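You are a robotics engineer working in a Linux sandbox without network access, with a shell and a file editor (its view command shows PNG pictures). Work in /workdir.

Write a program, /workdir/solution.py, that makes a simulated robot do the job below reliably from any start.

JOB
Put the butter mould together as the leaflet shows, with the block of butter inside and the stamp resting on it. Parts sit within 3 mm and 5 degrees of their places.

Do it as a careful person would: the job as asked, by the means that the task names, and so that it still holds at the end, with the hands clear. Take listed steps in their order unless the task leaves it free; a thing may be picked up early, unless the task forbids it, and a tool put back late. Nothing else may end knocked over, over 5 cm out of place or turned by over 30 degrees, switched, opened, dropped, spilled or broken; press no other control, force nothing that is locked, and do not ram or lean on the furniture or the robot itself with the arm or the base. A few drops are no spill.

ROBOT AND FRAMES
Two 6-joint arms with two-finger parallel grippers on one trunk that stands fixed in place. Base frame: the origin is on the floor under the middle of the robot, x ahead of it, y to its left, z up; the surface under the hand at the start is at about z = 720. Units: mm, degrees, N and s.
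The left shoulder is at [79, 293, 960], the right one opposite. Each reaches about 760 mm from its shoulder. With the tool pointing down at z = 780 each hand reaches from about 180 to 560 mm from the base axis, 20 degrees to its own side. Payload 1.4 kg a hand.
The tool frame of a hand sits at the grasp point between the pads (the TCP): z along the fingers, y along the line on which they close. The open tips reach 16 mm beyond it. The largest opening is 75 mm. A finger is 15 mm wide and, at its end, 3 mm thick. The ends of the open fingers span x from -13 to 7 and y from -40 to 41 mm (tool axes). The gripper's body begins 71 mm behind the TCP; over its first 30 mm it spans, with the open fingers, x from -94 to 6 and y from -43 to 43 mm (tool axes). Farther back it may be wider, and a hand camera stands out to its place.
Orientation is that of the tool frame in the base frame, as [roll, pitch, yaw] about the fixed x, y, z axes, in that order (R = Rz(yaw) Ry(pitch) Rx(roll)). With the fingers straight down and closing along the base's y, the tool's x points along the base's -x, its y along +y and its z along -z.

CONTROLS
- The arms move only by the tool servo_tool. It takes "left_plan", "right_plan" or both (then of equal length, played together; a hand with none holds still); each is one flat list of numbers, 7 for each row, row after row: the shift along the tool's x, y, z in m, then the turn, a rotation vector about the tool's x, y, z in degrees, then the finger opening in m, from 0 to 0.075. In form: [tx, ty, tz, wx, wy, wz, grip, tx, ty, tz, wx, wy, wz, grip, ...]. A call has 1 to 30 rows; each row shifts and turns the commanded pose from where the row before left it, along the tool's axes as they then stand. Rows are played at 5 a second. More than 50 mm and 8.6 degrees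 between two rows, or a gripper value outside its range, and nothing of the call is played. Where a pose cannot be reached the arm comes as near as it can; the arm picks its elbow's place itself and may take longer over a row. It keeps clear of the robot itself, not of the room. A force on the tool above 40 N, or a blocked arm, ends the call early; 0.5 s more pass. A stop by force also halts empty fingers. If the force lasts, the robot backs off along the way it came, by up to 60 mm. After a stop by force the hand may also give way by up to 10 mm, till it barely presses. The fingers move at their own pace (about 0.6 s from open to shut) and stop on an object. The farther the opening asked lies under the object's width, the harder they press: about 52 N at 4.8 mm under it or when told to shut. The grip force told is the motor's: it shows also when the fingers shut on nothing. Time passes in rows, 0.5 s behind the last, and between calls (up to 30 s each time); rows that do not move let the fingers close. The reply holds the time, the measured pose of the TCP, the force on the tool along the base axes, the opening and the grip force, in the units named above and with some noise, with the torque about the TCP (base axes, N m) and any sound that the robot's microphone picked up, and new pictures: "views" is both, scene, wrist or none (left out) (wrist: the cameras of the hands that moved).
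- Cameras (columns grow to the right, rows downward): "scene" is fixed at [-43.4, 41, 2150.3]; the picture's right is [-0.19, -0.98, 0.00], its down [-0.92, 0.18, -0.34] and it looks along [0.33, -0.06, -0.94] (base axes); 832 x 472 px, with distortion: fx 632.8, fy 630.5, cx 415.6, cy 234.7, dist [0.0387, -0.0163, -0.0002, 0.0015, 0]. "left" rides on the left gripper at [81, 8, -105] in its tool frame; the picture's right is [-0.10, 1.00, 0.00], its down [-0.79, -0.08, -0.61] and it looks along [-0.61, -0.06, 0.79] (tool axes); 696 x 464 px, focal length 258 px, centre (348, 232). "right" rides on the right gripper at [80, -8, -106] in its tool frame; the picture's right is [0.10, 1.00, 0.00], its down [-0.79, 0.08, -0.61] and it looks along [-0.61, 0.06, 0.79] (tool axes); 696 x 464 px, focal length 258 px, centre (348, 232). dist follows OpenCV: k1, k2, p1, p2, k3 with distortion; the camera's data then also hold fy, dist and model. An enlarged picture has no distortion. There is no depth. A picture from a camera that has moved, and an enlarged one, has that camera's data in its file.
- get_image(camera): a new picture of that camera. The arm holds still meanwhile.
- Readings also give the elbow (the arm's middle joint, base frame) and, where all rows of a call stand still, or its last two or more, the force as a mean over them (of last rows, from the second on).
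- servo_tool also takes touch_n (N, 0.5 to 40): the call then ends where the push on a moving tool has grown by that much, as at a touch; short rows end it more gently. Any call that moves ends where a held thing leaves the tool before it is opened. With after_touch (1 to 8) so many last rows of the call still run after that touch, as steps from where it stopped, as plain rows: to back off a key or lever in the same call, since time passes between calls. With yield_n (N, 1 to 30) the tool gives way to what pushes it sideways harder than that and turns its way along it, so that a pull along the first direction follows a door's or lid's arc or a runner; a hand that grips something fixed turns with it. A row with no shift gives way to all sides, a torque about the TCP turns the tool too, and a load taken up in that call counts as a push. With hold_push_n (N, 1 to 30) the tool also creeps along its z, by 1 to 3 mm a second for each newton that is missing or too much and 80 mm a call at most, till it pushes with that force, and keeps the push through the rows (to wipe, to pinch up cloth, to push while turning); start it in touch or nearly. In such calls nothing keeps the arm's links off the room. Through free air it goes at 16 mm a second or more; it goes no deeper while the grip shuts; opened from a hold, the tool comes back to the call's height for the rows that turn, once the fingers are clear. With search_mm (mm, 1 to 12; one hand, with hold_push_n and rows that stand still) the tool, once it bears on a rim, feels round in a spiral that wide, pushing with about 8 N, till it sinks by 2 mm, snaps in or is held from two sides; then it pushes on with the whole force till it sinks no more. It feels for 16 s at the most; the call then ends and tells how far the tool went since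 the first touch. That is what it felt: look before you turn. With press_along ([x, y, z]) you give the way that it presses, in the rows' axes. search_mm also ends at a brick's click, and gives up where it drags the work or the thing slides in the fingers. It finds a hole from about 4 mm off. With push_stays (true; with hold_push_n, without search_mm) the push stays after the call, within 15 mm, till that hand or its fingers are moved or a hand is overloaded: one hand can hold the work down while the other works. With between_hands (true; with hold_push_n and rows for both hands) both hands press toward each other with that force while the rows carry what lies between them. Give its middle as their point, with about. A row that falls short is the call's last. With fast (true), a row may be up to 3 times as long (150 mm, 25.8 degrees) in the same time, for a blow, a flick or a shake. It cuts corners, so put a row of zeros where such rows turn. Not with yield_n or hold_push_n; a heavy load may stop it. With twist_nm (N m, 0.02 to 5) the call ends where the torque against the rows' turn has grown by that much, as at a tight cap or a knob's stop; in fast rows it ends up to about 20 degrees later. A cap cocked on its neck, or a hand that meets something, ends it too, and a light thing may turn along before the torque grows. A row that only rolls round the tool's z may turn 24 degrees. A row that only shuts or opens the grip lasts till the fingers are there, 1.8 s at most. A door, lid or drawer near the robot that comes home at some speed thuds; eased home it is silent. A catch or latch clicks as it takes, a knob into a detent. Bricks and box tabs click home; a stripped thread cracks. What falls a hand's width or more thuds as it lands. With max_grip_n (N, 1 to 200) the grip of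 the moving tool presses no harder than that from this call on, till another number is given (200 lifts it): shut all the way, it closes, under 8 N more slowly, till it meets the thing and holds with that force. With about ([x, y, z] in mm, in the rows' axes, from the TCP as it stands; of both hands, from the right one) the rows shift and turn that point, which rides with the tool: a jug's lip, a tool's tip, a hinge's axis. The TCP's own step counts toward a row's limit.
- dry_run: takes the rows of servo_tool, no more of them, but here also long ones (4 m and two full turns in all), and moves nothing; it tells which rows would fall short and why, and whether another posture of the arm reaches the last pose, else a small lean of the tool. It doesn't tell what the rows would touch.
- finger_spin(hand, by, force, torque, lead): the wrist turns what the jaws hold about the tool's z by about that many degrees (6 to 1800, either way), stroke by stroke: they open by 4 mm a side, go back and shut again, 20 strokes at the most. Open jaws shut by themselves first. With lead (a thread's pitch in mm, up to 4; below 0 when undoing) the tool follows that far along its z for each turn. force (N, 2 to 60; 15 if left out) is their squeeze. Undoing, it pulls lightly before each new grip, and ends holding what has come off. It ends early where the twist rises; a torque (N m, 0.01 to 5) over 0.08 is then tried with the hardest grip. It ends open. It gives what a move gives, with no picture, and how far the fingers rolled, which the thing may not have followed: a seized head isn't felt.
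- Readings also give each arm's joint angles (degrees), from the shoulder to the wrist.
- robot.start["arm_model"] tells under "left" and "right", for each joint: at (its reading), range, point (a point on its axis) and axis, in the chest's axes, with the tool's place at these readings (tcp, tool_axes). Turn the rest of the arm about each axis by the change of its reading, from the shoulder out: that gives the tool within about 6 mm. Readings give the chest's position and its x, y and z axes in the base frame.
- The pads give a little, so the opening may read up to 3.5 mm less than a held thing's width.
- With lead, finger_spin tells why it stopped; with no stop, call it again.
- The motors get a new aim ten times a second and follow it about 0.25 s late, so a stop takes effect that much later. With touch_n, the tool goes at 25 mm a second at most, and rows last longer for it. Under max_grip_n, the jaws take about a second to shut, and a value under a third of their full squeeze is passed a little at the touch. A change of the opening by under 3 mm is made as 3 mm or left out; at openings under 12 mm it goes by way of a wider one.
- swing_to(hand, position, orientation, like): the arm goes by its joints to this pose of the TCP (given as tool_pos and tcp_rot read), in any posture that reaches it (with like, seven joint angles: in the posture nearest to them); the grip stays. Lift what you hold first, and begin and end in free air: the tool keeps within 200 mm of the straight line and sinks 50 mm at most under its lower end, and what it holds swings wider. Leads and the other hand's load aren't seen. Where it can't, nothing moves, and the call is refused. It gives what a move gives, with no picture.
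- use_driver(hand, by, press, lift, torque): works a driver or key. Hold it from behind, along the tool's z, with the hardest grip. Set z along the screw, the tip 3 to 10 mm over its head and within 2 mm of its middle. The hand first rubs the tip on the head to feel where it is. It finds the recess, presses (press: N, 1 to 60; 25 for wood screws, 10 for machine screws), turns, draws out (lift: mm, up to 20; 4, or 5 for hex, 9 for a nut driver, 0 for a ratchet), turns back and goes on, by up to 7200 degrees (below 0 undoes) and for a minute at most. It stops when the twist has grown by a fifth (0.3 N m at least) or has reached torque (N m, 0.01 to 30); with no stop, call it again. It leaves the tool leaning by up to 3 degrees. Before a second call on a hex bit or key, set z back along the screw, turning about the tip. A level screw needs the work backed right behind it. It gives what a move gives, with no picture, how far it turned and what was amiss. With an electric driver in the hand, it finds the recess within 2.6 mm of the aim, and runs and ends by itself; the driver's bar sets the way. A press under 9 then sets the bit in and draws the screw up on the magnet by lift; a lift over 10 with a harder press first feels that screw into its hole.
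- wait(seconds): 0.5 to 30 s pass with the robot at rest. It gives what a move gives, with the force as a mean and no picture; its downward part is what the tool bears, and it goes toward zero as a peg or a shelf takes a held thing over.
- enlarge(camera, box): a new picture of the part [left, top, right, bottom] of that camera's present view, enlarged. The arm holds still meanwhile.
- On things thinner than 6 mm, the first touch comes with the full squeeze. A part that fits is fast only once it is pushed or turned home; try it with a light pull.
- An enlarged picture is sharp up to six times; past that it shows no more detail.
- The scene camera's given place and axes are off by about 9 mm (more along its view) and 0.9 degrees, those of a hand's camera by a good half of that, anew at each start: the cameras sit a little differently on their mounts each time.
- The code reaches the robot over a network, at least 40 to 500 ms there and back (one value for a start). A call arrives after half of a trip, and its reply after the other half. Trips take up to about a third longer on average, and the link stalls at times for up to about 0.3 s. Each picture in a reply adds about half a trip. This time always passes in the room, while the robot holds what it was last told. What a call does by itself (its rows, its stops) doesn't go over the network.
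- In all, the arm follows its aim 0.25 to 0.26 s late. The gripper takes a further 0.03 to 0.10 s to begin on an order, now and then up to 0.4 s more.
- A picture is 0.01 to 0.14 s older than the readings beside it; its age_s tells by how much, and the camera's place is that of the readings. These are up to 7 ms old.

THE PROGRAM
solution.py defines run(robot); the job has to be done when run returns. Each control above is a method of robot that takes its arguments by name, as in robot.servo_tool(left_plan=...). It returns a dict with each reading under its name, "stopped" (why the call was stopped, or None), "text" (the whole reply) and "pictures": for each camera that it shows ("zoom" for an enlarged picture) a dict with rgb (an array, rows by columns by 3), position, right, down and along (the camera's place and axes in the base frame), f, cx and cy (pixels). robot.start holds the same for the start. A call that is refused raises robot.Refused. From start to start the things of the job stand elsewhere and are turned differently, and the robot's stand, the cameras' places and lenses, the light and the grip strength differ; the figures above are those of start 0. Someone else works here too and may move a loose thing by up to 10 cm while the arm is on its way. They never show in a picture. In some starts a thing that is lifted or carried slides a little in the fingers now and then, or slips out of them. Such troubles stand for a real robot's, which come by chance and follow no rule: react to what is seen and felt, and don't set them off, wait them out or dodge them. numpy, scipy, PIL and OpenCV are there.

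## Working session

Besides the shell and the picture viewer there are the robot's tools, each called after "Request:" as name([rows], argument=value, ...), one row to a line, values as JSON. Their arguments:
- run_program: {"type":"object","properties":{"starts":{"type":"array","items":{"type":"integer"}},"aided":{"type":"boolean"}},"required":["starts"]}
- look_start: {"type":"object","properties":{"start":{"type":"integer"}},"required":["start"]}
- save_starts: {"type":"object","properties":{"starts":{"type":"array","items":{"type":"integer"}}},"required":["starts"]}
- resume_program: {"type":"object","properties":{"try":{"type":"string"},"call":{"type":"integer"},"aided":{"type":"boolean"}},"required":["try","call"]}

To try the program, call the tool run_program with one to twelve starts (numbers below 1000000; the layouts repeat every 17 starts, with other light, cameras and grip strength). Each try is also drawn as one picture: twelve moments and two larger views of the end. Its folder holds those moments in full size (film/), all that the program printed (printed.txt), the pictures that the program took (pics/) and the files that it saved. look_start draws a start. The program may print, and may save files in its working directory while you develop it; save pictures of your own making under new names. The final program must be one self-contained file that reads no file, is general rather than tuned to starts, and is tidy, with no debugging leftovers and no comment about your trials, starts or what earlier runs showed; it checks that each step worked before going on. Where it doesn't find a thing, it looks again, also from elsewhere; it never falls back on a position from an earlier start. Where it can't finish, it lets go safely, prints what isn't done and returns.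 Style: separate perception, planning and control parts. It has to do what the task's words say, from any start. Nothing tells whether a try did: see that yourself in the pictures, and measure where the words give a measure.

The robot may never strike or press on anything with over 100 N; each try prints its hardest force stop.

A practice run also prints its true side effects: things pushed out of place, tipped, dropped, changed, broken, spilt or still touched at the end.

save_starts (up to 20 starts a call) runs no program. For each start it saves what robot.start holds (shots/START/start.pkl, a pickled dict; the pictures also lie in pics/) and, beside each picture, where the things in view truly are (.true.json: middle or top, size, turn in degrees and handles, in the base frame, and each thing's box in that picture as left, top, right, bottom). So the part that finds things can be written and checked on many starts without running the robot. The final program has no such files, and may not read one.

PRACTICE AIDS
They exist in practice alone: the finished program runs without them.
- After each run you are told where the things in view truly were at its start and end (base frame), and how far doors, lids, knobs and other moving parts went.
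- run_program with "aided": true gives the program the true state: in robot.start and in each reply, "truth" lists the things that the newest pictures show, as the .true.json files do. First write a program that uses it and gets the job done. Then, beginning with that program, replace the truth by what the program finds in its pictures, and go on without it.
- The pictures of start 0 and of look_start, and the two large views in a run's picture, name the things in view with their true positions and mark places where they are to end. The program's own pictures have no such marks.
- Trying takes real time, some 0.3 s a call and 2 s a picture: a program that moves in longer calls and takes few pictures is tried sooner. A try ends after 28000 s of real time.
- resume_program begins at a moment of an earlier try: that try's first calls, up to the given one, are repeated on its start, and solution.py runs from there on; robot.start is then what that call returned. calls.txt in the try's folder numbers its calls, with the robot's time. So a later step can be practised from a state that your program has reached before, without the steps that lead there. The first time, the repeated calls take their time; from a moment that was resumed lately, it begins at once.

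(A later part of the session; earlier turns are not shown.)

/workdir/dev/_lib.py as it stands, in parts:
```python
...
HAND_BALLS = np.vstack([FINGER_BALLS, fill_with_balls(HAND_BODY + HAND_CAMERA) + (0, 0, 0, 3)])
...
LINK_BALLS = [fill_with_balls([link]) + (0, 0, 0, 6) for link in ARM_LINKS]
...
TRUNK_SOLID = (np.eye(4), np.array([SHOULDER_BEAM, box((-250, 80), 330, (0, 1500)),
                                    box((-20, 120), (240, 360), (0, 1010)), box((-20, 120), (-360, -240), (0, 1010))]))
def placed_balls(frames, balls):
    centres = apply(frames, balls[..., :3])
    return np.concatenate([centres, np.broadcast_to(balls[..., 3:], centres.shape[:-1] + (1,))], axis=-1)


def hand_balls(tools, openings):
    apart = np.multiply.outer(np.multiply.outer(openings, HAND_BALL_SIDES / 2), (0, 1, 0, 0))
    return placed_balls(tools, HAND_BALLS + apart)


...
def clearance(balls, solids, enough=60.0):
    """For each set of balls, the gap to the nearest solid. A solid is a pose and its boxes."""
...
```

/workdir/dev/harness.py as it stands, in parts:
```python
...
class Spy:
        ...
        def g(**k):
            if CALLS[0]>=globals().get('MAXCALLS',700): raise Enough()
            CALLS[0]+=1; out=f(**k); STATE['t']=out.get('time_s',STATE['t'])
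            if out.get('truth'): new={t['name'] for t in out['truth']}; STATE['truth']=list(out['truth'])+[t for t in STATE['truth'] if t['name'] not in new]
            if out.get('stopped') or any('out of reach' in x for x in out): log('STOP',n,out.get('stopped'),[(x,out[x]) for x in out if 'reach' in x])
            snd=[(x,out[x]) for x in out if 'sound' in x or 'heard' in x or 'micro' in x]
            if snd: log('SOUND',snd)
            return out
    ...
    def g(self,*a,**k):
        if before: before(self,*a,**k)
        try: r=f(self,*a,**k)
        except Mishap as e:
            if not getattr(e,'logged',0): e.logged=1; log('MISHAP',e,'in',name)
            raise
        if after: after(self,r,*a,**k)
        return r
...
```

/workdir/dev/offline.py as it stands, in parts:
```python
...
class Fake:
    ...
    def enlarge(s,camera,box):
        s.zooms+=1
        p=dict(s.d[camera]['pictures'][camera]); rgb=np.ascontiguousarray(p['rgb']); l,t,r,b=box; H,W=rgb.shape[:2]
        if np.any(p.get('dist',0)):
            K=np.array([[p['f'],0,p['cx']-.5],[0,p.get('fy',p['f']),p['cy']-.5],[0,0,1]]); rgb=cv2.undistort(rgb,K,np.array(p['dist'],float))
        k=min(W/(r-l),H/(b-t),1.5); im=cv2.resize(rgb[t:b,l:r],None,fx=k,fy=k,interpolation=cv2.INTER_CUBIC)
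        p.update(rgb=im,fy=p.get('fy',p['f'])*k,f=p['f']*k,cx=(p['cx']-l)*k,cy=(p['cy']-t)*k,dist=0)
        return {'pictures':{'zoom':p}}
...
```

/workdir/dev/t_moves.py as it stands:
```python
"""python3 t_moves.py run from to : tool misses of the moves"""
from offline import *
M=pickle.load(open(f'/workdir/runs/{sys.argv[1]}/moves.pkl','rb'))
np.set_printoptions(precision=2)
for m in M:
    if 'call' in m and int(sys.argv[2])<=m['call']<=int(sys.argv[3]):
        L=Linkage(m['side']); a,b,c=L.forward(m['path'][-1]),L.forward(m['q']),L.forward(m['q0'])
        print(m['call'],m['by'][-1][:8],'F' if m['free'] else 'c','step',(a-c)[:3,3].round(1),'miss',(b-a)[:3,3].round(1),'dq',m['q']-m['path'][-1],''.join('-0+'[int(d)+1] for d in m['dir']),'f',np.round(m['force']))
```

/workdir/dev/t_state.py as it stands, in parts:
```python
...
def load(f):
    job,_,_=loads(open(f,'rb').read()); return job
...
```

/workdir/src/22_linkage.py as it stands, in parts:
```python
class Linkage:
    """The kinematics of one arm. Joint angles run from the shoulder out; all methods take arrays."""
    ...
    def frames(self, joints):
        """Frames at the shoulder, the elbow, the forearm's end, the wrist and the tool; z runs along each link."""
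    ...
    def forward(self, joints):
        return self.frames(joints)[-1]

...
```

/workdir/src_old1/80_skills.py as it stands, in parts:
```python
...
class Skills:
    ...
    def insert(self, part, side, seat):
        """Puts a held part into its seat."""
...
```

View /tmp/m.png

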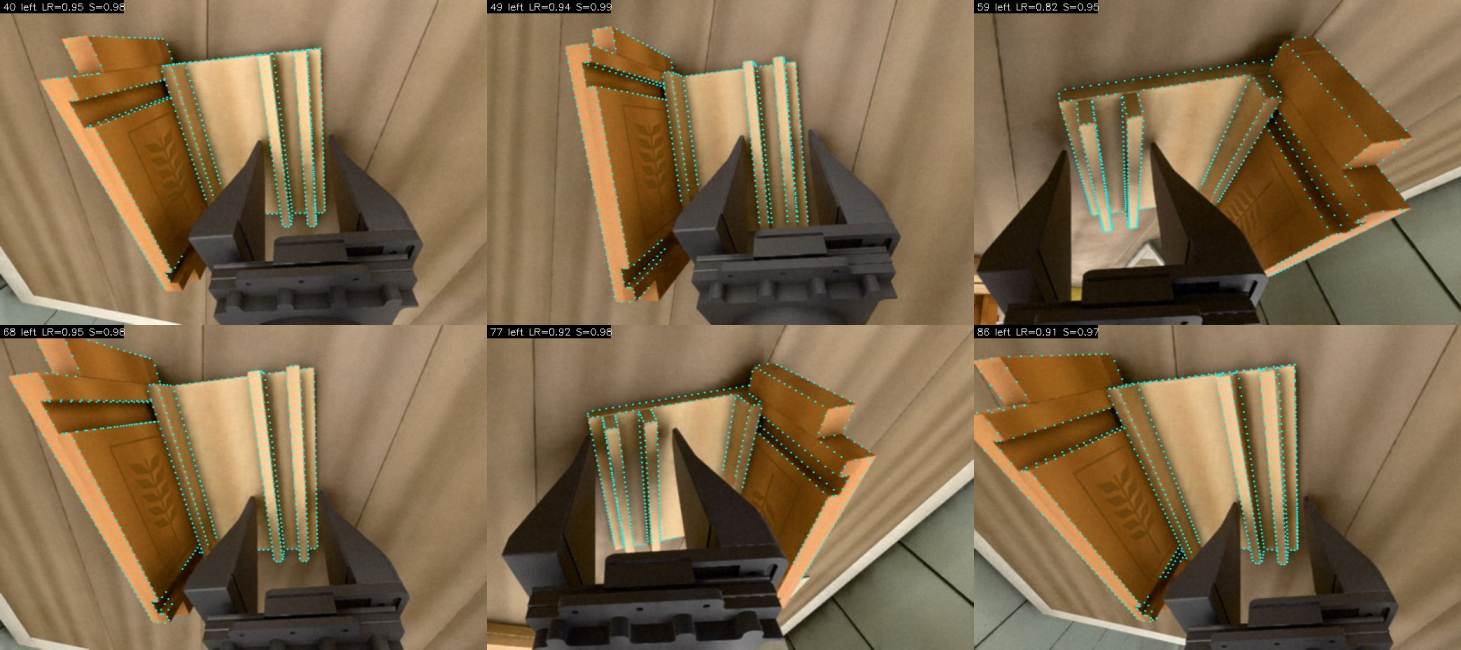

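```bash
cd /workdir && cat > solution.py <<'E'
def run(robot):
    print(robot.start['left_grip_width'],robot.start['left_grasp_force'],robot.start['left_tool_pos'])
    robot.enlarge(camera='left',box=[230,150,470,310])
E
cd dev; python3 t_moves.py 053_start1039 358 371 | cut -c1-200; cat > /tmp/g.py <<'E'
import sys; sys.path.insert(0,'/workdir/dev')
from offline import *
M=pickle.load(open('/workdir/runs/053_start1039/moves.pkl','rb')); L=Linkage('right')
for m in M:
    if 361<=m['call']<=370:
        for n,q in (('at',m['q']),('goal',m['path'][-1]),('aim',m['aim'])):
            T=L.forward(q); B=hand_balls(T,m['width']); g=np.array([clearance(b[None],[TRUNK_SOLID]) for b in B]); i=g.argmin()
            *links,_,_=L.frames(q)
            print(m['call'],n,q,T[:3,3],'z',T[:3,2].round(2),'x',T[:3,0].round(2),'gap %.0f'%g[i],HAND_BALLS[i],B[i][:3],[round(float(clearance(placed_balls(*p),[TRUNK_SOLID],200))) for p in zip(links,LINK_BALLS)])
E
python3 /tmp/g.py; cat ../src/22_linkage.py
```

```text
359 travel F step [ -83.9  235.4 -154. ] miss [-3.  -0.1 -1.5] dq [ 0.28  0.01  0.67 -0.45 -0.09  0.19] +++-++ f [ 0. -0.  1.]
361 _glide F step [-12.    6.9 -31.8] miss [-1.  -0.1 -0.5] dq [ 0.06  0.36 -0.09  0.19 -0.06  0.08] +++--+ f [-0.  0.  1.]
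363 _settle F step [-2.7 -0.  -7.4] miss [-1.  -1.1 -0.5] dq [-0.12  0.16  0.17 -0.02  0.   -0.09] +++--+ f [ 0. -1.  1.]
364 _glide c step [ -9.8   0.9 -24. ] miss [ 0.9  0.3 -0.7] dq [-0.08  0.28 -0.29  0.04 -0.05 -0.13] +++--+ f [ 0. -0.  1.]
368 _glide c step [-0.2 -0.1 25.8] miss [ 2.2  1.3 -9.2] dq [ 0.02  1.39 -0.25 -1.77  0.07  0.17] +-++-+ f [ 1.  1. -2.]
369 _glide c step [-0.5 -0.3 98.6] miss [  0.3   0.2 -98.6] dq [ -0.01  15.3    3.54 -18.79  -0.02  -0.01] +--+-+ f [ 2.  1. -1.]
370 _glide c step [-0.5 -0.3 98.6] miss [  0.5   0.3 -98.6] dq [ -0.    15.29   3.52 -18.8    0.    -0.  ] +--+-+ f [ 2.  1. -3.]
371 _glide c step [-0.5 -0.3 98.6] miss [  0.5   0.3 -98.6] dq [ -0.    15.29   3.52 -18.8    0.    -0.  ] +--+-+ f [ 1. -0. -2.]
361 at [ 29.5  41.3 111.9  63.9  74.9  23.5] [ 193.2 -155.4  807.7] z [-0.6 -0.1 -0.8] x [-0.8  0.   0.6] gap 18 [ 4.8  1.2 14.8  1.2] [ 179.1 -126.3  797.8] [-90, 107, 141]
361 goal [ 29.4  40.9 112.   63.7  75.   23.4] [ 194.2 -155.3  808.1] z [-0.6 -0.1 -0.8] x [-0.8  0.   0.6] gap 19 [ 4.8  1.2 14.8  1.2] [ 180.2 -126.2  798.3] [-90, 106, 141]
361 aim [ 29.6  42.2 112.5  62.8  74.   24. ] [ 189.8 -153.7  802.5] z [-0.7 -0.1 -0.8] x [-0.8  0.   0.7] gap 15 [ 4.8  1.2 14.8  1.2] [ 176.  -124.4  792.9] [-90, 109, 137]
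363 at [ 29.7  42.  113.1  61.9  74.8  23.5] [ 189.5 -156.5  799.8] z [-0.6 -0.1 -0.8] x [-0.8  0.   0.6] gap 14 [ 4.8  1.2 14.8  1.2] [ 175.4 -127.4  790. ] [-90, 108, 135]
363 goal [ 29.8  41.9 112.9  61.9  74.8  23.6] [ 190.5 -155.4  800.3] z [-0.6 -0.1 -0.8] x [-0.8  0.   0.6] gap 15 [ 4.8  1.2 14.8  1.2] [ 176.4 -126.4  790.5] [-90, 107, 136]
363 aim [ 29.9  42.9 113.4  60.9  74.   24. ] [ 186.9 -154.2  795. ] z [-0.6 -0.1 -0.8] x [-0.8  0.   0.6] gap 12 [ 4.8  1.2 14.8  1.2] [ 173.1 -124.9  785.5] [-90, 109, 132]
364 at [ 30.7  45.2 115.2  56.1  74.2  24.3] [ 180.6 -155.3  775.1] z [-0.6 -0.1 -0.8] x [-0.8  0.   0.6] gap 5 [ 4.8  1.2 14.8  1.2] [ 166.6 -126.2  765.3] [-90, 113, 121]
364 goal [ 30.8  44.9 115.5  56.1  74.2  24.4] [ 179.7 -155.6  775.8] z [-0.6 -0.1 -0.8] x [-0.8  0.   0.6] gap 4 [ 4.8  1.2 14.8  1.2] [ 165.6 -126.6  766. ] [-90, 112, 120]
364 aim [ 31.   45.9 115.9  55.   73.3  24.9] [ 176.2 -153.8  771.2] z [-0.6 -0.1 -0.8] x [-0.8  0.   0.6] gap 1 [ 4.8  1.2 14.8  1.2] [ 162.4 -124.5  761.6] [-90, 114, 117]
368 at [ 30.7  41.9 115.5  58.5  74.1  24.6] [ 182.1 -154.2  791.3] z [-0.6 -0.1 -0.8] x [-0.8  0.   0.6] gap 7 [ 4.8  1.2 14.8  1.2] [ 168.7 -139.2  782.1] [-90, 105, 125]
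368 goal [ 30.7  40.5 115.7  60.2  74.1  24.4] [ 179.9 -155.4  800.5] z [-0.6 -0.1 -0.8] x [-0.8  0.   0.6] gap 5 [ 4.8  1.2 14.8  1.2] [ 166.4 -140.6  791.4] [-90, 102, 126]
368 aim [ 30.6  41.4 114.8  58.5  74.   24.3] [ 187.2 -151.4  792.8] z [-0.6 -0.  -0.8] x [-0.8 -0.   0.6] gap 13 [ 4.8  1.2 14.8  1.2] [ 173.9 -136.3  783.6] [-90, 104, 129]
369 at [ 30.7  41.9 115.5  58.5  74.1  24.6] [ 181.9 -154.2  791.4] z [-0.6 -0.1 -0.8] x [-0.8  0.   0.6] gap 7 [ 4.8  1.2 14.8  1.2] [ 168.5 -139.3  782.2] [-90, 105, 124]
369 goal [ 30.7  26.6 112.   77.3  74.1  24.6] [ 181.6 -154.4  890. ] z [-0.6 -0.1 -0.8] x [-0.8  0.   0.6] gap 24 [-3.5  1.2 14.8  1.2] [ 174.7 -139.5  875.6] [-90, 72, 172]
369 aim [ 30.6  41.4 114.8  58.6  74.   24.3] [ 187.  -151.4  792.9] z [-0.6 -0.  -0.8] x [-0.8 -0.   0.6] gap 12 [ 4.8  1.2 14.8  1.2] [ 173.7 -136.4  783.7] [-90, 104, 129]
370 at [ 30.7  41.9 115.5  58.5  74.1  24.6] [ 181.9 -154.2  791.4] z [-0.6 -0.1 -0.8] x [-0.8  0.   0.6] gap 7 [ 4.8  1.2 14.8  1.2] [ 168.5 -139.3  782.2] [-90, 105, 124]
370 goal [ 30.7  26.6 112.   77.3  74.1  24.6] [ 181.5 -154.5  890. ] z [-0.6 -0.1 -0.8] x [-0.8  0.   0.6] gap 24 [-3.5  1.2 14.8  1.2] [ 174.5 -139.6  875.6] [-90, 72, 171]
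370 aim [ 30.6  41.4 114.8  58.6  74.   24.3] [ 187.  -151.4  792.9] z [-0.6 -0.  -0.8] x [-0.8 -0.   0.6] gap 12 [ 4.8  1.2 14.8  1.2] [ 173.7 -136.4  783.7] [-90, 104, 129]
class Linkage:
    """The kinematics of one arm. Joint angles run from the shoulder out; all methods take arrays."""

    UPPER_ARM, FOREARM, WRIST, SHOULDER_OFFSET, STRAIGHT_ELBOW = 264.0, 252.25, 74.0, 20.0, 13.76
    TOOL = shift(44.0, 0.0, 166.27)
    LOW = np.array([-148, -88, 22, -88, 2, -118.0])
    HIGH = np.array([173, 118, 175, 88, 178, 118.0])
    STIFFNESS = np.array([80, 80, 80, 10, 10, 10.0])     # N m a radian

    def __init__(self, side):
        self.sign = 1 if side == "right" else -1
        self.root = np.array([60, -300 * self.sign, 960.0])

    def frames(self, joints):
        """Frames at the shoulder, the elbow, the forearm's end, the wrist and the tool; z runs along each link."""
        q = np.moveaxis(np.asarray(joints, float), -1, 0)
        shoulder = shift(*self.root) @ turn("z", self.sign * q[0]) @ shift(self.SHOULDER_OFFSET) @ turn("y", q[1])
        elbow = shoulder @ shift(z=self.UPPER_ARM) @ turn("y", q[2] - self.STRAIGHT_ELBOW)
        knuckle = elbow @ shift(z=self.FOREARM) @ turn("y", q[3] + self.STRAIGHT_ELBOW)
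        wrist = knuckle @ shift(z=self.WRIST) @ turn("x", self.sign * (q[4] - 90))
        return shoulder, elbow, knuckle, wrist, wrist @ turn("z", self.sign * q[5]) @ self.TOOL

    def forward(self, joints):
        return self.frames(joints)[-1]

    def inverse(self, tool, spare=0.0):
        """The joint angles for a tool pose; beyond reach, those of the arm `spare` mm short of straight."""
        wrist = tool @ inverse(self.TOOL)
        x, y, z = np.moveaxis(wrist[..., :3, 3] - self.root, -1, 0)
        azimuth = np.degrees(np.arctan2(y, x))
        local = turn("z", -azimuth) @ wrist
        pitch = np.arctan2(local[..., 0, 2], local[..., 2, 2]) % (2 * math.pi)
        sideways = -np.degrees(np.arcsin(np.clip(local[..., 1, 2], -1, 1)))
        roll = np.degrees(np.arctan2(local[..., 1, 0], local[..., 1, 1]))
        out, up = np.hypot(x, y) - self.SHOULDER_OFFSET - self.WRIST * np.sin(pitch), z - self.WRIST * np.cos(pitch)
        a, b = self.UPPER_ARM, self.FOREARM
        span = np.minimum(np.hypot(out, up), a + b - spare)
        bend = np.arccos(np.clip((span ** 2 - a * a - b * b) / (2 * a * b), -1, 1))
        lean = np.degrees(np.arctan2(out, up) - np.arctan2(b * np.sin(bend), a + b * np.cos(bend)))
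        elbow = np.degrees(bend) + self.STRAIGHT_ELBOW
        return np.stack([self.sign * azimuth, lean, elbow, np.degrees(pitch) - lean - elbow,
                         90 + self.sign * sideways, self.sign * roll], axis=-1)

    def margin(self, joints):
        """How many degrees the tightest joint is from the end of its range."""
        return np.minimum(joints - self.LOW, self.HIGH - joints).min(axis=-1)

    def jacobian(self, joints):
        """The tool's twist, in its own frame, for one degree of each joint."""
        steps = inverse(self.forward(joints)) @ self.forward(joints + 1e-3 * np.eye(6))
        return np.vstack([steps[:, :3, 3].T, np.degrees(steps[:, (2, 0, 1), (1, 2, 0)]).T]) / 1e-3

    def give(self, joints, point, force):
        """How far the joints must be sent on for a point of the tool to push with a force (robot's frame)."""
        levers = self.forward(joints)[:3, :3] @ (adjoint(shift(*-point)) @ self.jacobian(joints))[:3]
        return np.degrees(np.degrees(1e-3 * levers).T @ force / self.STIFFNESS)
```

Request:
resume_program(try="053_start1026", call=79)

```text
start 1026: the program ran to its end; ended at 177 s after 1 calls; force stops 0; side effects: bm rack a is still touched; picture: runs/054_start1026/film.png
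truly, at the start (base frame, mm): butter mould base middle [443.0, 58.0, 731.0], turned 149.0 degrees; grooved side board middle [688.0, 313.0, 763.0], turned -77.0 degrees; dark end board middle [322.0, 254.0, 758.0], turned -93.0 degrees; grooved side board middle [610.0, 295.0, 763.0], turned -77.0 degrees; dark end board middle [325.0, 314.0, 758.0], turned -93.0 degrees; mould hoop middle [344.0, -379.0, 728.0], turned -69.0 degrees; block of cold butter middle [590.0, -128.0, 743.0], turned 140.0 degrees; butter stamp middle [550.0, -258.0, 749.0], turned 62.0 degrees; short board rack middle [323.0, 284.0, 732.0], turned -3.0 degrees; butter slab middle [349.0, -198.0, 725.0], turned -93.0 degrees; long board rack middle [649.0, 304.0, 732.0], turned -77.0 degrees
truly, at the end (base frame, mm): butter mould base middle [440.0, 59.0, 731.0], turned 149.0 degrees; grooved side board middle [693.0, 314.0, 763.0], turned -77.0 degrees; dark end board middle [322.0, 254.0, 758.0], turned -93.0 degrees; grooved side board middle [423.0, 30.0, 767.0], turned 148.0 degrees; dark end board middle [325.0, 314.0, 758.0], turned -93.0 degrees; mould hoop middle [344.0, -379.0, 728.0], turned -69.0 degrees; block of cold butter middle [590.0, -128.0, 743.0], turned 140.0 degrees; butter stamp middle [550.0, -258.0, 749.0], turned 62.0 degrees; long board rack middle [654.0, 305.0, 732.0], turned -77.0 degrees; short board rack middle [323.0, 284.0, 732.0], turned -3.0 degrees; butter slab middle [349.0, -198.0, 725.0], turned -93.0 degrees; butter mould leaflet middle [780.0, -77.0, 853.0], turned -91.0 degrees
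36.4 16.6 [610.8, 291.8, 746.4]
```

View /workdir/runs/053_start1039/film.png

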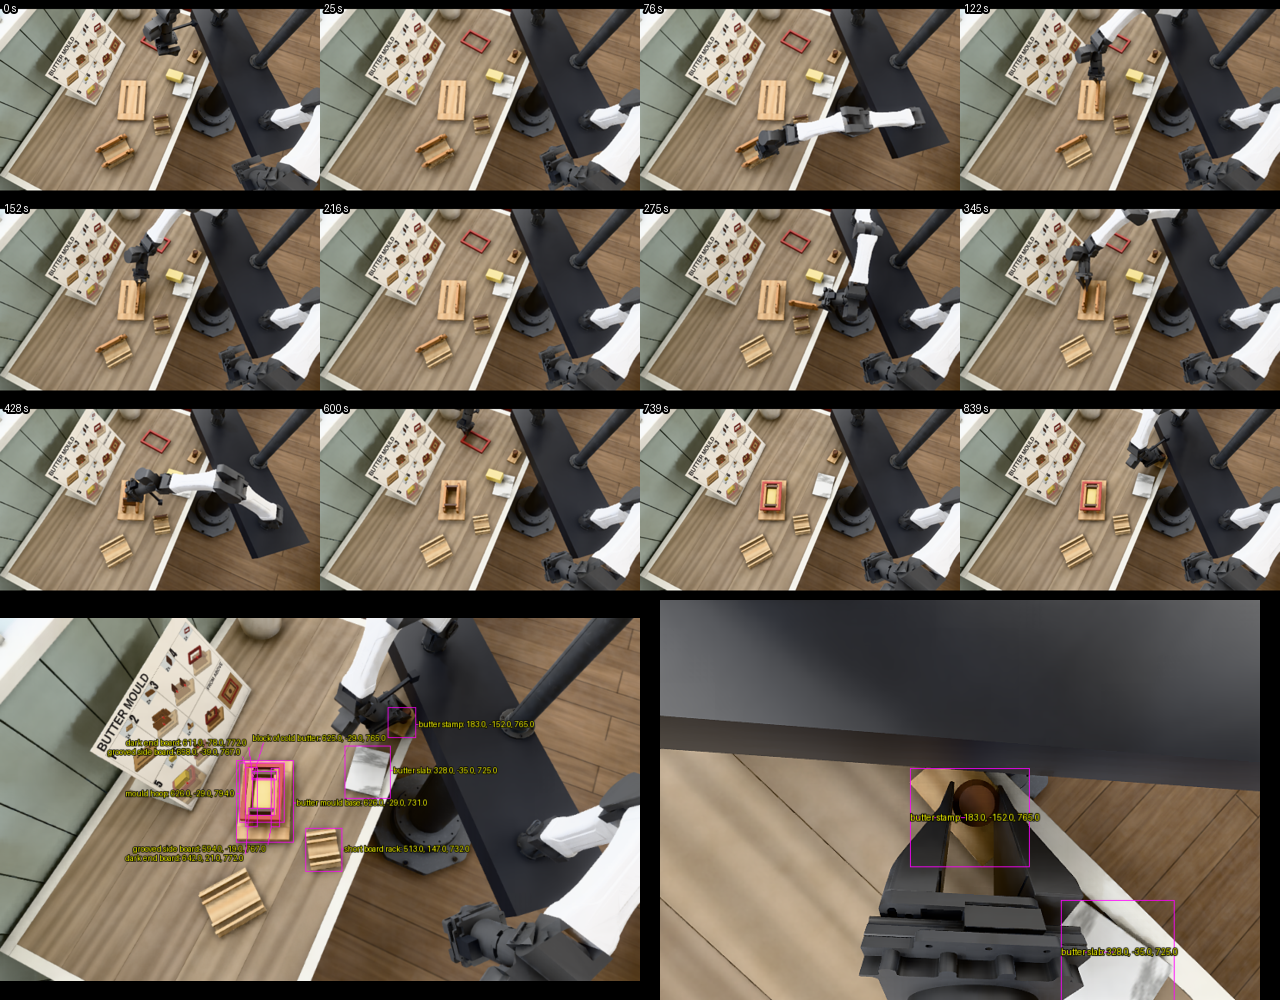

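```bash
cd /workdir && wc -l src/*.py && cat src/25_room.py && cat src/26_parts.py
```

```text
    18 src/00_head.py
   114 src/10_geometry.py
    78 src/20_shape.py
    56 src/22_linkage.py
    52 src/24_hand.py
    31 src/25_room.py
   205 src/26_parts.py
   276 src/30_fit.py
   204 src/35_detect.py
   448 src/40_world.py
    69 src/60_routes.py
   430 src/62_plan.py
   127 src/70_arm.py
   351 src/80_skills.py
   118 src/90_job.py
  2577 total
TABLE_SOLID = (np.eye(4), np.array([box(4000, 4000, (0, TABLE))]))
SHOULDER_BEAM = box((-250, 160), 870, (0, 855))
TRUNK_SOLID = (np.eye(4), np.array([SHOULDER_BEAM, box((-250, 80), 330, (0, 1500)),
                                    box((-20, 120), (240, 360), (0, 1010)), box((-20, 120), (-360, -240), (0, 1010))]))


def placed_balls(frames, balls):
    centres = apply(frames, balls[..., :3])
    return np.concatenate([centres, np.broadcast_to(balls[..., 3:], centres.shape[:-1] + (1,))], axis=-1)


def hand_balls(tools, openings):
    apart = np.multiply.outer(np.multiply.outer(openings, HAND_BALL_SIDES / 2), (0, 1, 0, 0))
    return placed_balls(tools, HAND_BALLS + apart)


def arm_balls(linkage, joints, opening):
    *links, _, tools = linkage.frames(joints)
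    return np.concatenate([hand_balls(tools, opening)] + [placed_balls(*pair) for pair in zip(links, LINK_BALLS)], axis=-2)


def clearance(balls, solids, enough=60.0):
    """For each set of balls, the gap to the nearest solid. A solid is a pose and its boxes."""
    flat = balls.reshape(-1, 4)
    gaps = np.full(len(flat), enough)
    for frame, boxes in solids:
        local = apply(inverse(frame), flat[:, :3])
        beyond = np.maximum(boxes[:, 0].min(axis=0) - local, local - boxes[:, 1].max(axis=0)).max(axis=1)
        near = np.flatnonzero(beyond - flat[:, 3] < gaps)
        gaps[near] = np.minimum(gaps[near], box_distance(boxes, local[near]) - flat[near, 3])
    return gaps.reshape(balls.shape[:-1]).min(axis=-1, initial=enough)
# Each material's colours from full light to deep shade, where the table looks like TABLE_COLOUR, and their scatter.
Material = collections.namedtuple("Material", "shades scatter")
TABLE_COLOUR = (160, 134, 104)
TABLE_TOP = Material(((185, 157, 124), TABLE_COLOUR, (120, 97, 70)), 3.5)
PALE_WOOD = Material(((265, 220, 165), (225, 182, 132), (180, 138, 85), (110, 78, 36)), 6)
RACK_WOOD = Material(((205, 165, 116), (159, 124, 80), (106, 76, 34), (70, 45, 10)), 5)
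ORANGE_WOOD = Material(((230, 170, 116), (160, 102, 42), (115, 68, 15), (80, 44, 5)), 7)
DARK_WOOD = Material(((135, 100, 86), (105, 66, 40), (81, 45, 12), (52, 27, 4)), 7)
RED = Material(((220, 100, 90), (150, 55, 42), (80, 16, 4)), 14)
YELLOW = Material(((278, 258, 180), (235, 215, 130), (200, 180, 80), (150, 124, 44)), 10)
WHITE = Material(((290, 285, 272), (225, 215, 200), (175, 167, 155)), 7)
BROWN_INK = Material(((200, 150, 90), (140, 80, 35), (100, 35, 20)), 14)
MATERIALS = (TABLE_TOP, PALE_WOOD, RACK_WOOD, ORANGE_WOOD, DARK_WOOD, RED, YELLOW, WHITE, BROWN_INK)

Grasps = collections.namedtuple("Grasps", "tools width cost")
PITCHES = range(-60, 61, 10)
ROLL_SHARES = np.array([0, -0.5, 0.5, -1, 1])
ROLL_COSTS = 1.5 * ROLL_SHARES ** 2


def pinches(spots, roll=0.0, rest=np.eye(4)):
    """Tool poses in a part's frame, for spots (x, y, z, yaw, width, cost) where the pads meet it as it lies at `rest`.

    A pitch leans the hand within the pads' plane. Each grasp has a row of rolls, which lean it across; the part follows
    the pads as they shut, so it is always held as by the first of the row.
    """
    rows = np.array([spot + way for spot in spots for way in itertools.product((0, 180), PITCHES)], float)
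    x, y, z, yaw, width, cost, flip, pitch = rows.T
    upright, lean = inverse(rest) @ shift(x, y, z) @ turn("z", yaw + flip) @ DOWN, turn("y", pitch) @ shift(*-PAD)
    return Grasps(upright[:, None] @ turn("x", roll * ROLL_SHARES if roll else [0]) @ lean[:, None], width, cost + (pitch / 30) ** 2)


def slanted(grasps):
    """Makes each roll a grasp of its own, for a thing that stays flat on the table under a light grip."""
    return Grasps(grasps.tools.reshape(-1, 1, 4, 4), np.repeat(grasps.width, len(ROLL_SHARES)),
                  np.add.outer(grasps.cost, ROLL_COSTS).ravel())


def joined(*sets):
    return Grasps(*map(np.concatenate, zip(*sets)))


@dataclasses.dataclass(eq=False)
class Fit:
    """How a part goes into the mould. Poses are in the base's frame."""

    seats: tuple                # its places; each lists the poses that are as good as one another
    slack: tuple                # how loosely it sits there (mm, degrees)
    rim: float                  # how far above its seat it first meets the mould
    corner: tuple               # the corner of its underside that goes in first
    entry: tuple                # rows of that corner's offset, the part's pitch, roll and yaw, and the corner's push (N);
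                                # offsets and pushes count outward and upward
    press: float = 4.0          # the force that presses it home
    stride: float = 26.0        # how far it is lowered between two looks
    drop: float = 0.0           # where the seat is too wide to guide it: about how far above that it is centred and let go


@dataclasses.dataclass(eq=False)
class Kind:
    """A sort of thing. Its frame lies in the middle of its underside, with x along its length."""

    name: str
    shape: Shape
    material: Material
    grasps: Grasps = None
    fit: Fit = None
    rests: tuple = (np.eye(4),)     # the ways in which it can lie on the table
    sway: float = 0.0               # how far it may lean across as it is let go, and still sink upright
    play: float = 24.0              # how much wider than the part the fingers open to take it
    force: float = 200.0            # the most that they may squeeze it
    soft: bool = False              # whether it gives in the grip
    hold: tuple = (1, 0.3, 1, 0.4, 1, 0.4)      # how loosely it sits between the pads (mm, degrees)
    twins: tuple = ()               # the axes and angles of turns after which it looks almost the same
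    reversible: bool = False        # whether it is the same upside down
    marks: tuple = ()               # another material, and the boxes where it shows


def frame_boxes(outer, inner, heights):
    """Four walls round a rectangular opening."""
    return ([box(outer[0], (sign * inner[1] / 2, sign * outer[1] / 2), heights) for sign in (1, -1)]
            + [box((sign * inner[0] / 2, sign * outer[0] / 2), outer[1], heights) for sign in (1, -1)])


def rack_shape(length, width, spacing, gap):
    rails = [box(length, (centre + sign * gap, centre + sign * (gap + 7)), (0, 24))
             for centre in (spacing, -spacing) for sign in (1, -1)]
    return Shape([box(length, width, (0, RACK_FLOOR))] + rails)


def drum(radius, heights):
    """Boxes that together are about round."""
    return [box(2 * radius * math.cos(angle), 2 * radius * math.sin(angle), heights) for angle in np.radians(range(15, 90, 15))]


def both_ways(seat):
    return seat, seat @ turn("z", 180)


def on_side(width, height):
    return tuple(shift(0, -sign * height / 2, width / 2) @ turn("x", -sign * 90) for sign in (1, -1))


def on_end(length, height):
    return tuple(shift(-sign * height / 2, 0, length / 2) @ turn("y", sign * 90) for sign in (1, -1))


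RACK_FLOOR, SLOT_FLOOR, BASE_TOP = 8.0, 12.0, 22.0
STAMP_ON_SIDE = both_ways(shift(0, -20, 27.7) @ turn("x", -105))

BASE = Kind(
    "base",
    Shape([box(230, 140, (0, SLOT_FLOOR)), box(230, 54, (0, BASE_TOP))] + frame_boxes((230, 140), (161, 80), (0, BASE_TOP))),
    PALE_WOOD,
    pinches([(x, y, 25, 0, width, (x / 50) ** 2 + abs(y) / 30) for x in (-60, -30, 0, 30, 60)
             for y, width in ((0, 54), (55, 30), (-55, 30))]),
    play=9.0)
SIDE_BOARD = Kind(
    "side board",
    Shape([box(131.6, (-1, 6), (0, 70)), box(93, 12, (0, 70))]
          + [box((sign * 57.5, sign * end), 12, (0, height)) for sign in (1, -1) for end, height in ((65.8, 70), (80, 54))]),
    ORANGE_WOOD,
    joined(pinches([(sign * x, 0, z, 0, 12, (x / 45) ** 2) for x, z in ((20, 55), (36, 55), (55, 55), (68, 44))
                    for sign in (1, -1)] + [(0, 0, 55, 0, 12, 0)], 6),
           *(pinches([(x, apply(rest, (0, 0, width / 2))[1], z, 0, width, (x / 55) ** 2 + (z - 11) / 4) for z in (11, 16)
                      for x, width in ((-78, 54), (-48, 70), (0, 70), (48, 70), (78, 54))], 10, rest) for rest in on_side(12, 70))),
    Fit(seats=tuple((turn("z", yaw) @ shift(0, 33.5, SLOT_FLOOR),) for yaw in (0, 180)),
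        slack=(0.35, 0.35, 0.15, 1.0, 0.1, 0.15), rim=10.0, corner=(80, 6),
        entry=(((-6, -3.5, 6), (4, 11, 0), (0, 0, 0)),
               ((-6, 0, 5.5), (4, 11, 0), (0, 3, -1.2)),
               ((-5, 0, 2), (4, 3, 0), (0, 1.5, -3)),
               ((0, 0, 1), (4, 0, 0), (3.5, 0, -1.5)),
               ((0, 0, 0), (0, 0, 0), (0, 0, -5)))),
    rests=(np.eye(4), *on_side(12, 70), *on_end(160, 54)), twins=(("x", 180), ("y", 180), ("z", 180)))
END_BOARD = Kind(
    "end board",
    Shape([box(64, 10, (0, 60))], spacing=3.0),
    DARK_WOOD,
    joined(pinches([(x, 0, z, 0, 10, (x / 12) ** 2 + (z - 46) / 8) for x in (-8, -4, 0, 4, 8) for z in (46, 53)], 6),
           *(pinches([(0, 0, z, yaw, width, (z - 10) / 4) for yaw, width in ((90, 64), (0, 60)) for z in (10, 15.5)], 10, rest)
             for rest in on_side(10, 60))),
    Fit(seats=tuple(both_ways(shift(x, 0, BASE_TOP) @ turn("z", 90)) for x in (52, -52)),
        slack=(0.5, 0.5, 0.15, 0.4, 0.2, 0.4), rim=60.0, corner=(32, 5),
        entry=(((-1.3, -3, 56), (8, 12, 0), (0, 0, 0)),
               ((0, 0, 56), (8, 12, 0), (0, 2.5, -1.2)),
               ((0.5, 0, 55), (8, 3, 0), (0, 1.2, -1.5)),
               ((1, 0, 53), (4, 0, 0), (0, 0, -1)),
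               ((1, 0, 53), (1, 0, 3), (0, 0, -1)),
               ((1, 0, 53), (1, 0, -3), (0, 0, -1)),
               ((-1, 0, 50), (0, 0, 3), (0, 0, -1)),
               ((0, 0, 48), (0, 0, 0), (0, 0, -1)))),
    rests=(np.eye(4), *on_side(10, 60), *on_end(64, 60)), twins=(("y", 90),), reversible=True)
HOOP = Kind(
    "hoop",
    Shape(frame_boxes((158, 104), (134.5, 80.5), (0, 16))),
    RED,
    pinches([(x, y, z, 90, 11.75, (y / 12) ** 2 + (z - 14) / 4) for x in (73.1, -73.1) for y in (-8, 0, 8) for z in (14, 17)]
            + [(x, y, 14, 0, 11.75, abs(x) / 40) for x in (-40, 0, 40) for y in (46.1, -46.1)], 14),
    Fit(seats=(both_ways(shift(z=SLOT_FLOOR + 54)),), slack=(1.0, 0.7, 0.2, 0.2, 0.2, 0.4), rim=16.0, corner=(67.25, 40.25),
        entry=(((3, 3.5, 11), (2, 5, 0), (0, 0, 0)),
               ((-1, -0.5, 10), (2, 5, 0), (-2, -2.5, -0.7)),
               ((-1, -0.5, 8), (1, 3, 1.2), (-1, -2, -2)),
               ((-1, -0.5, 8), (1, 3, -1.2), (-1, -2, -2)),
               ((0, 0, 2), (0, 0, 0), (0, 0, -3)))),
    play=18.0, reversible=True)
BUTTER = Kind(
    "butter",
    Shape([box(88, 50, (0, 46))], radius=3.0, spacing=3.0),
    YELLOW,
    joined(pinches([(0, 0, 45, 0, 50, 0)]),
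           *(pinches([(0, 0, 35, 0, 46, 1)], rest=rest) for rest in on_side(50, 46)),
           *(pinches([(0, 0, 70, 0, 50, 2), (0, 0, 70, 90, 46, 2)], rest=rest) for rest in on_end(88, 46))),
    Fit(seats=(both_ways(shift(z=BASE_TOP)),), slack=(1.8, 1.5, 0.5, 0.5, 0.5, 1.5), rim=60.0, corner=(0, 0),
        entry=(((0, 0, 58), (0, 0, 0), (0, 0, 0)),
               ((0, 0, 51), (0, 0, 0), (0, 0, 0))), press=0.0, stride=12.0, drop=28.0),
    rests=(np.eye(4), *on_side(50, 46), *on_end(88, 46)), play=25.0, force=8.0, soft=True,
    hold=(1.2, 0.3, 1.2, 0.5, 3, 0.5), twins=(("x", 90),), reversible=True)
STAMP = Kind(
    "stamp",
    Shape([box(91, 52, (0, 10))], bulk=[box(24, 24, (10, 58)), box(16, 30, (10, 58)), box(30, 16, (10, 58))], spacing=3.0),
    PALE_WOOD,
    joined(pinches([(0, 0, 48, yaw, 30, 0) for yaw in range(0, 180, 15)]),
           *(pinches([(*apply(rest, (0, 0, 46)), 90, 30, 1)], rest=rest) for rest in STAMP_ON_SIDE)),
    Fit(seats=(both_ways(shift(z=BASE_TOP + 46)),), slack=(1.0, 1.0, 0.8, 0.6, 0.6, 1.0), rim=14.0, corner=(45.5, 26),
        entry=(((-2, -2, 10), (3, 5, 0), (0, 0, 0)),
               ((1, 1, 9), (3, 5, 0), (1.5, 1.5, -0.5)),
               ((0.5, 0.5, 6), (0, 0, 0), (0.5, 0.5, -0.5)),
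               ((0, 0, 4), (0, 0, 0), (0, 0, 0))), press=0.5, drop=4.0),
    rests=(np.eye(4), *STAMP_ON_SIDE), sway=25.0, play=28.0, hold=(1, 0.3, 1, 0.4, 1, 1),
    marks=(DARK_WOOD, [box(20, 20, (26, 56))]))
LONG_RACK = Kind("long rack", rack_shape(130, 124, 40, 7), RACK_WOOD,
                 slanted(pinches([(x, y, 23.5, 0, 28, (x / 50) ** 2) for x in (-45, -22, 0, 22, 45) for y in (40, -40)], 9)),
                 play=20.0, force=15.0)
SHORT_RACK = Kind("short rack", rack_shape(80, 104, 30, 6), RACK_WOOD,
                  slanted(pinches([(x, y, 23.5, 0, 26, (x / 30) ** 2) for x in (-22, 0, 22) for y in (30, -30)], 9)),
                  play=20.0, force=15.0)
SLAB = Kind("slab", Shape([box(140, 100, (0, 10))]), WHITE)
LEAFLET = Kind("leaflet", Shape([box(420, (0, 2), (0, 305))], bulk=[box(400, (4, 110), (80, 140))], spacing=8.0), WHITE,
               rests=(turn("x", -30),),
               marks=(BROWN_INK, [box((x - 24, x + 24), (0, 1), (z - 12, z + 12))
                                  for x, z in ((-151, 192), (-51, 202), (50, 78), (152, 66))]))
PAIL = np.array(drum(70, (0, 70)) + drum(98, (70, 150)))
PAIL_RIM = 78.0, 140.0      # its radius and its height

RACKS = {LONG_RACK: (SIDE_BOARD, 40), SHORT_RACK: (END_BOARD, 30)}
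STEPS = (SIDE_BOARD, END_BOARD, HOOP, BUTTER, STAMP)
```

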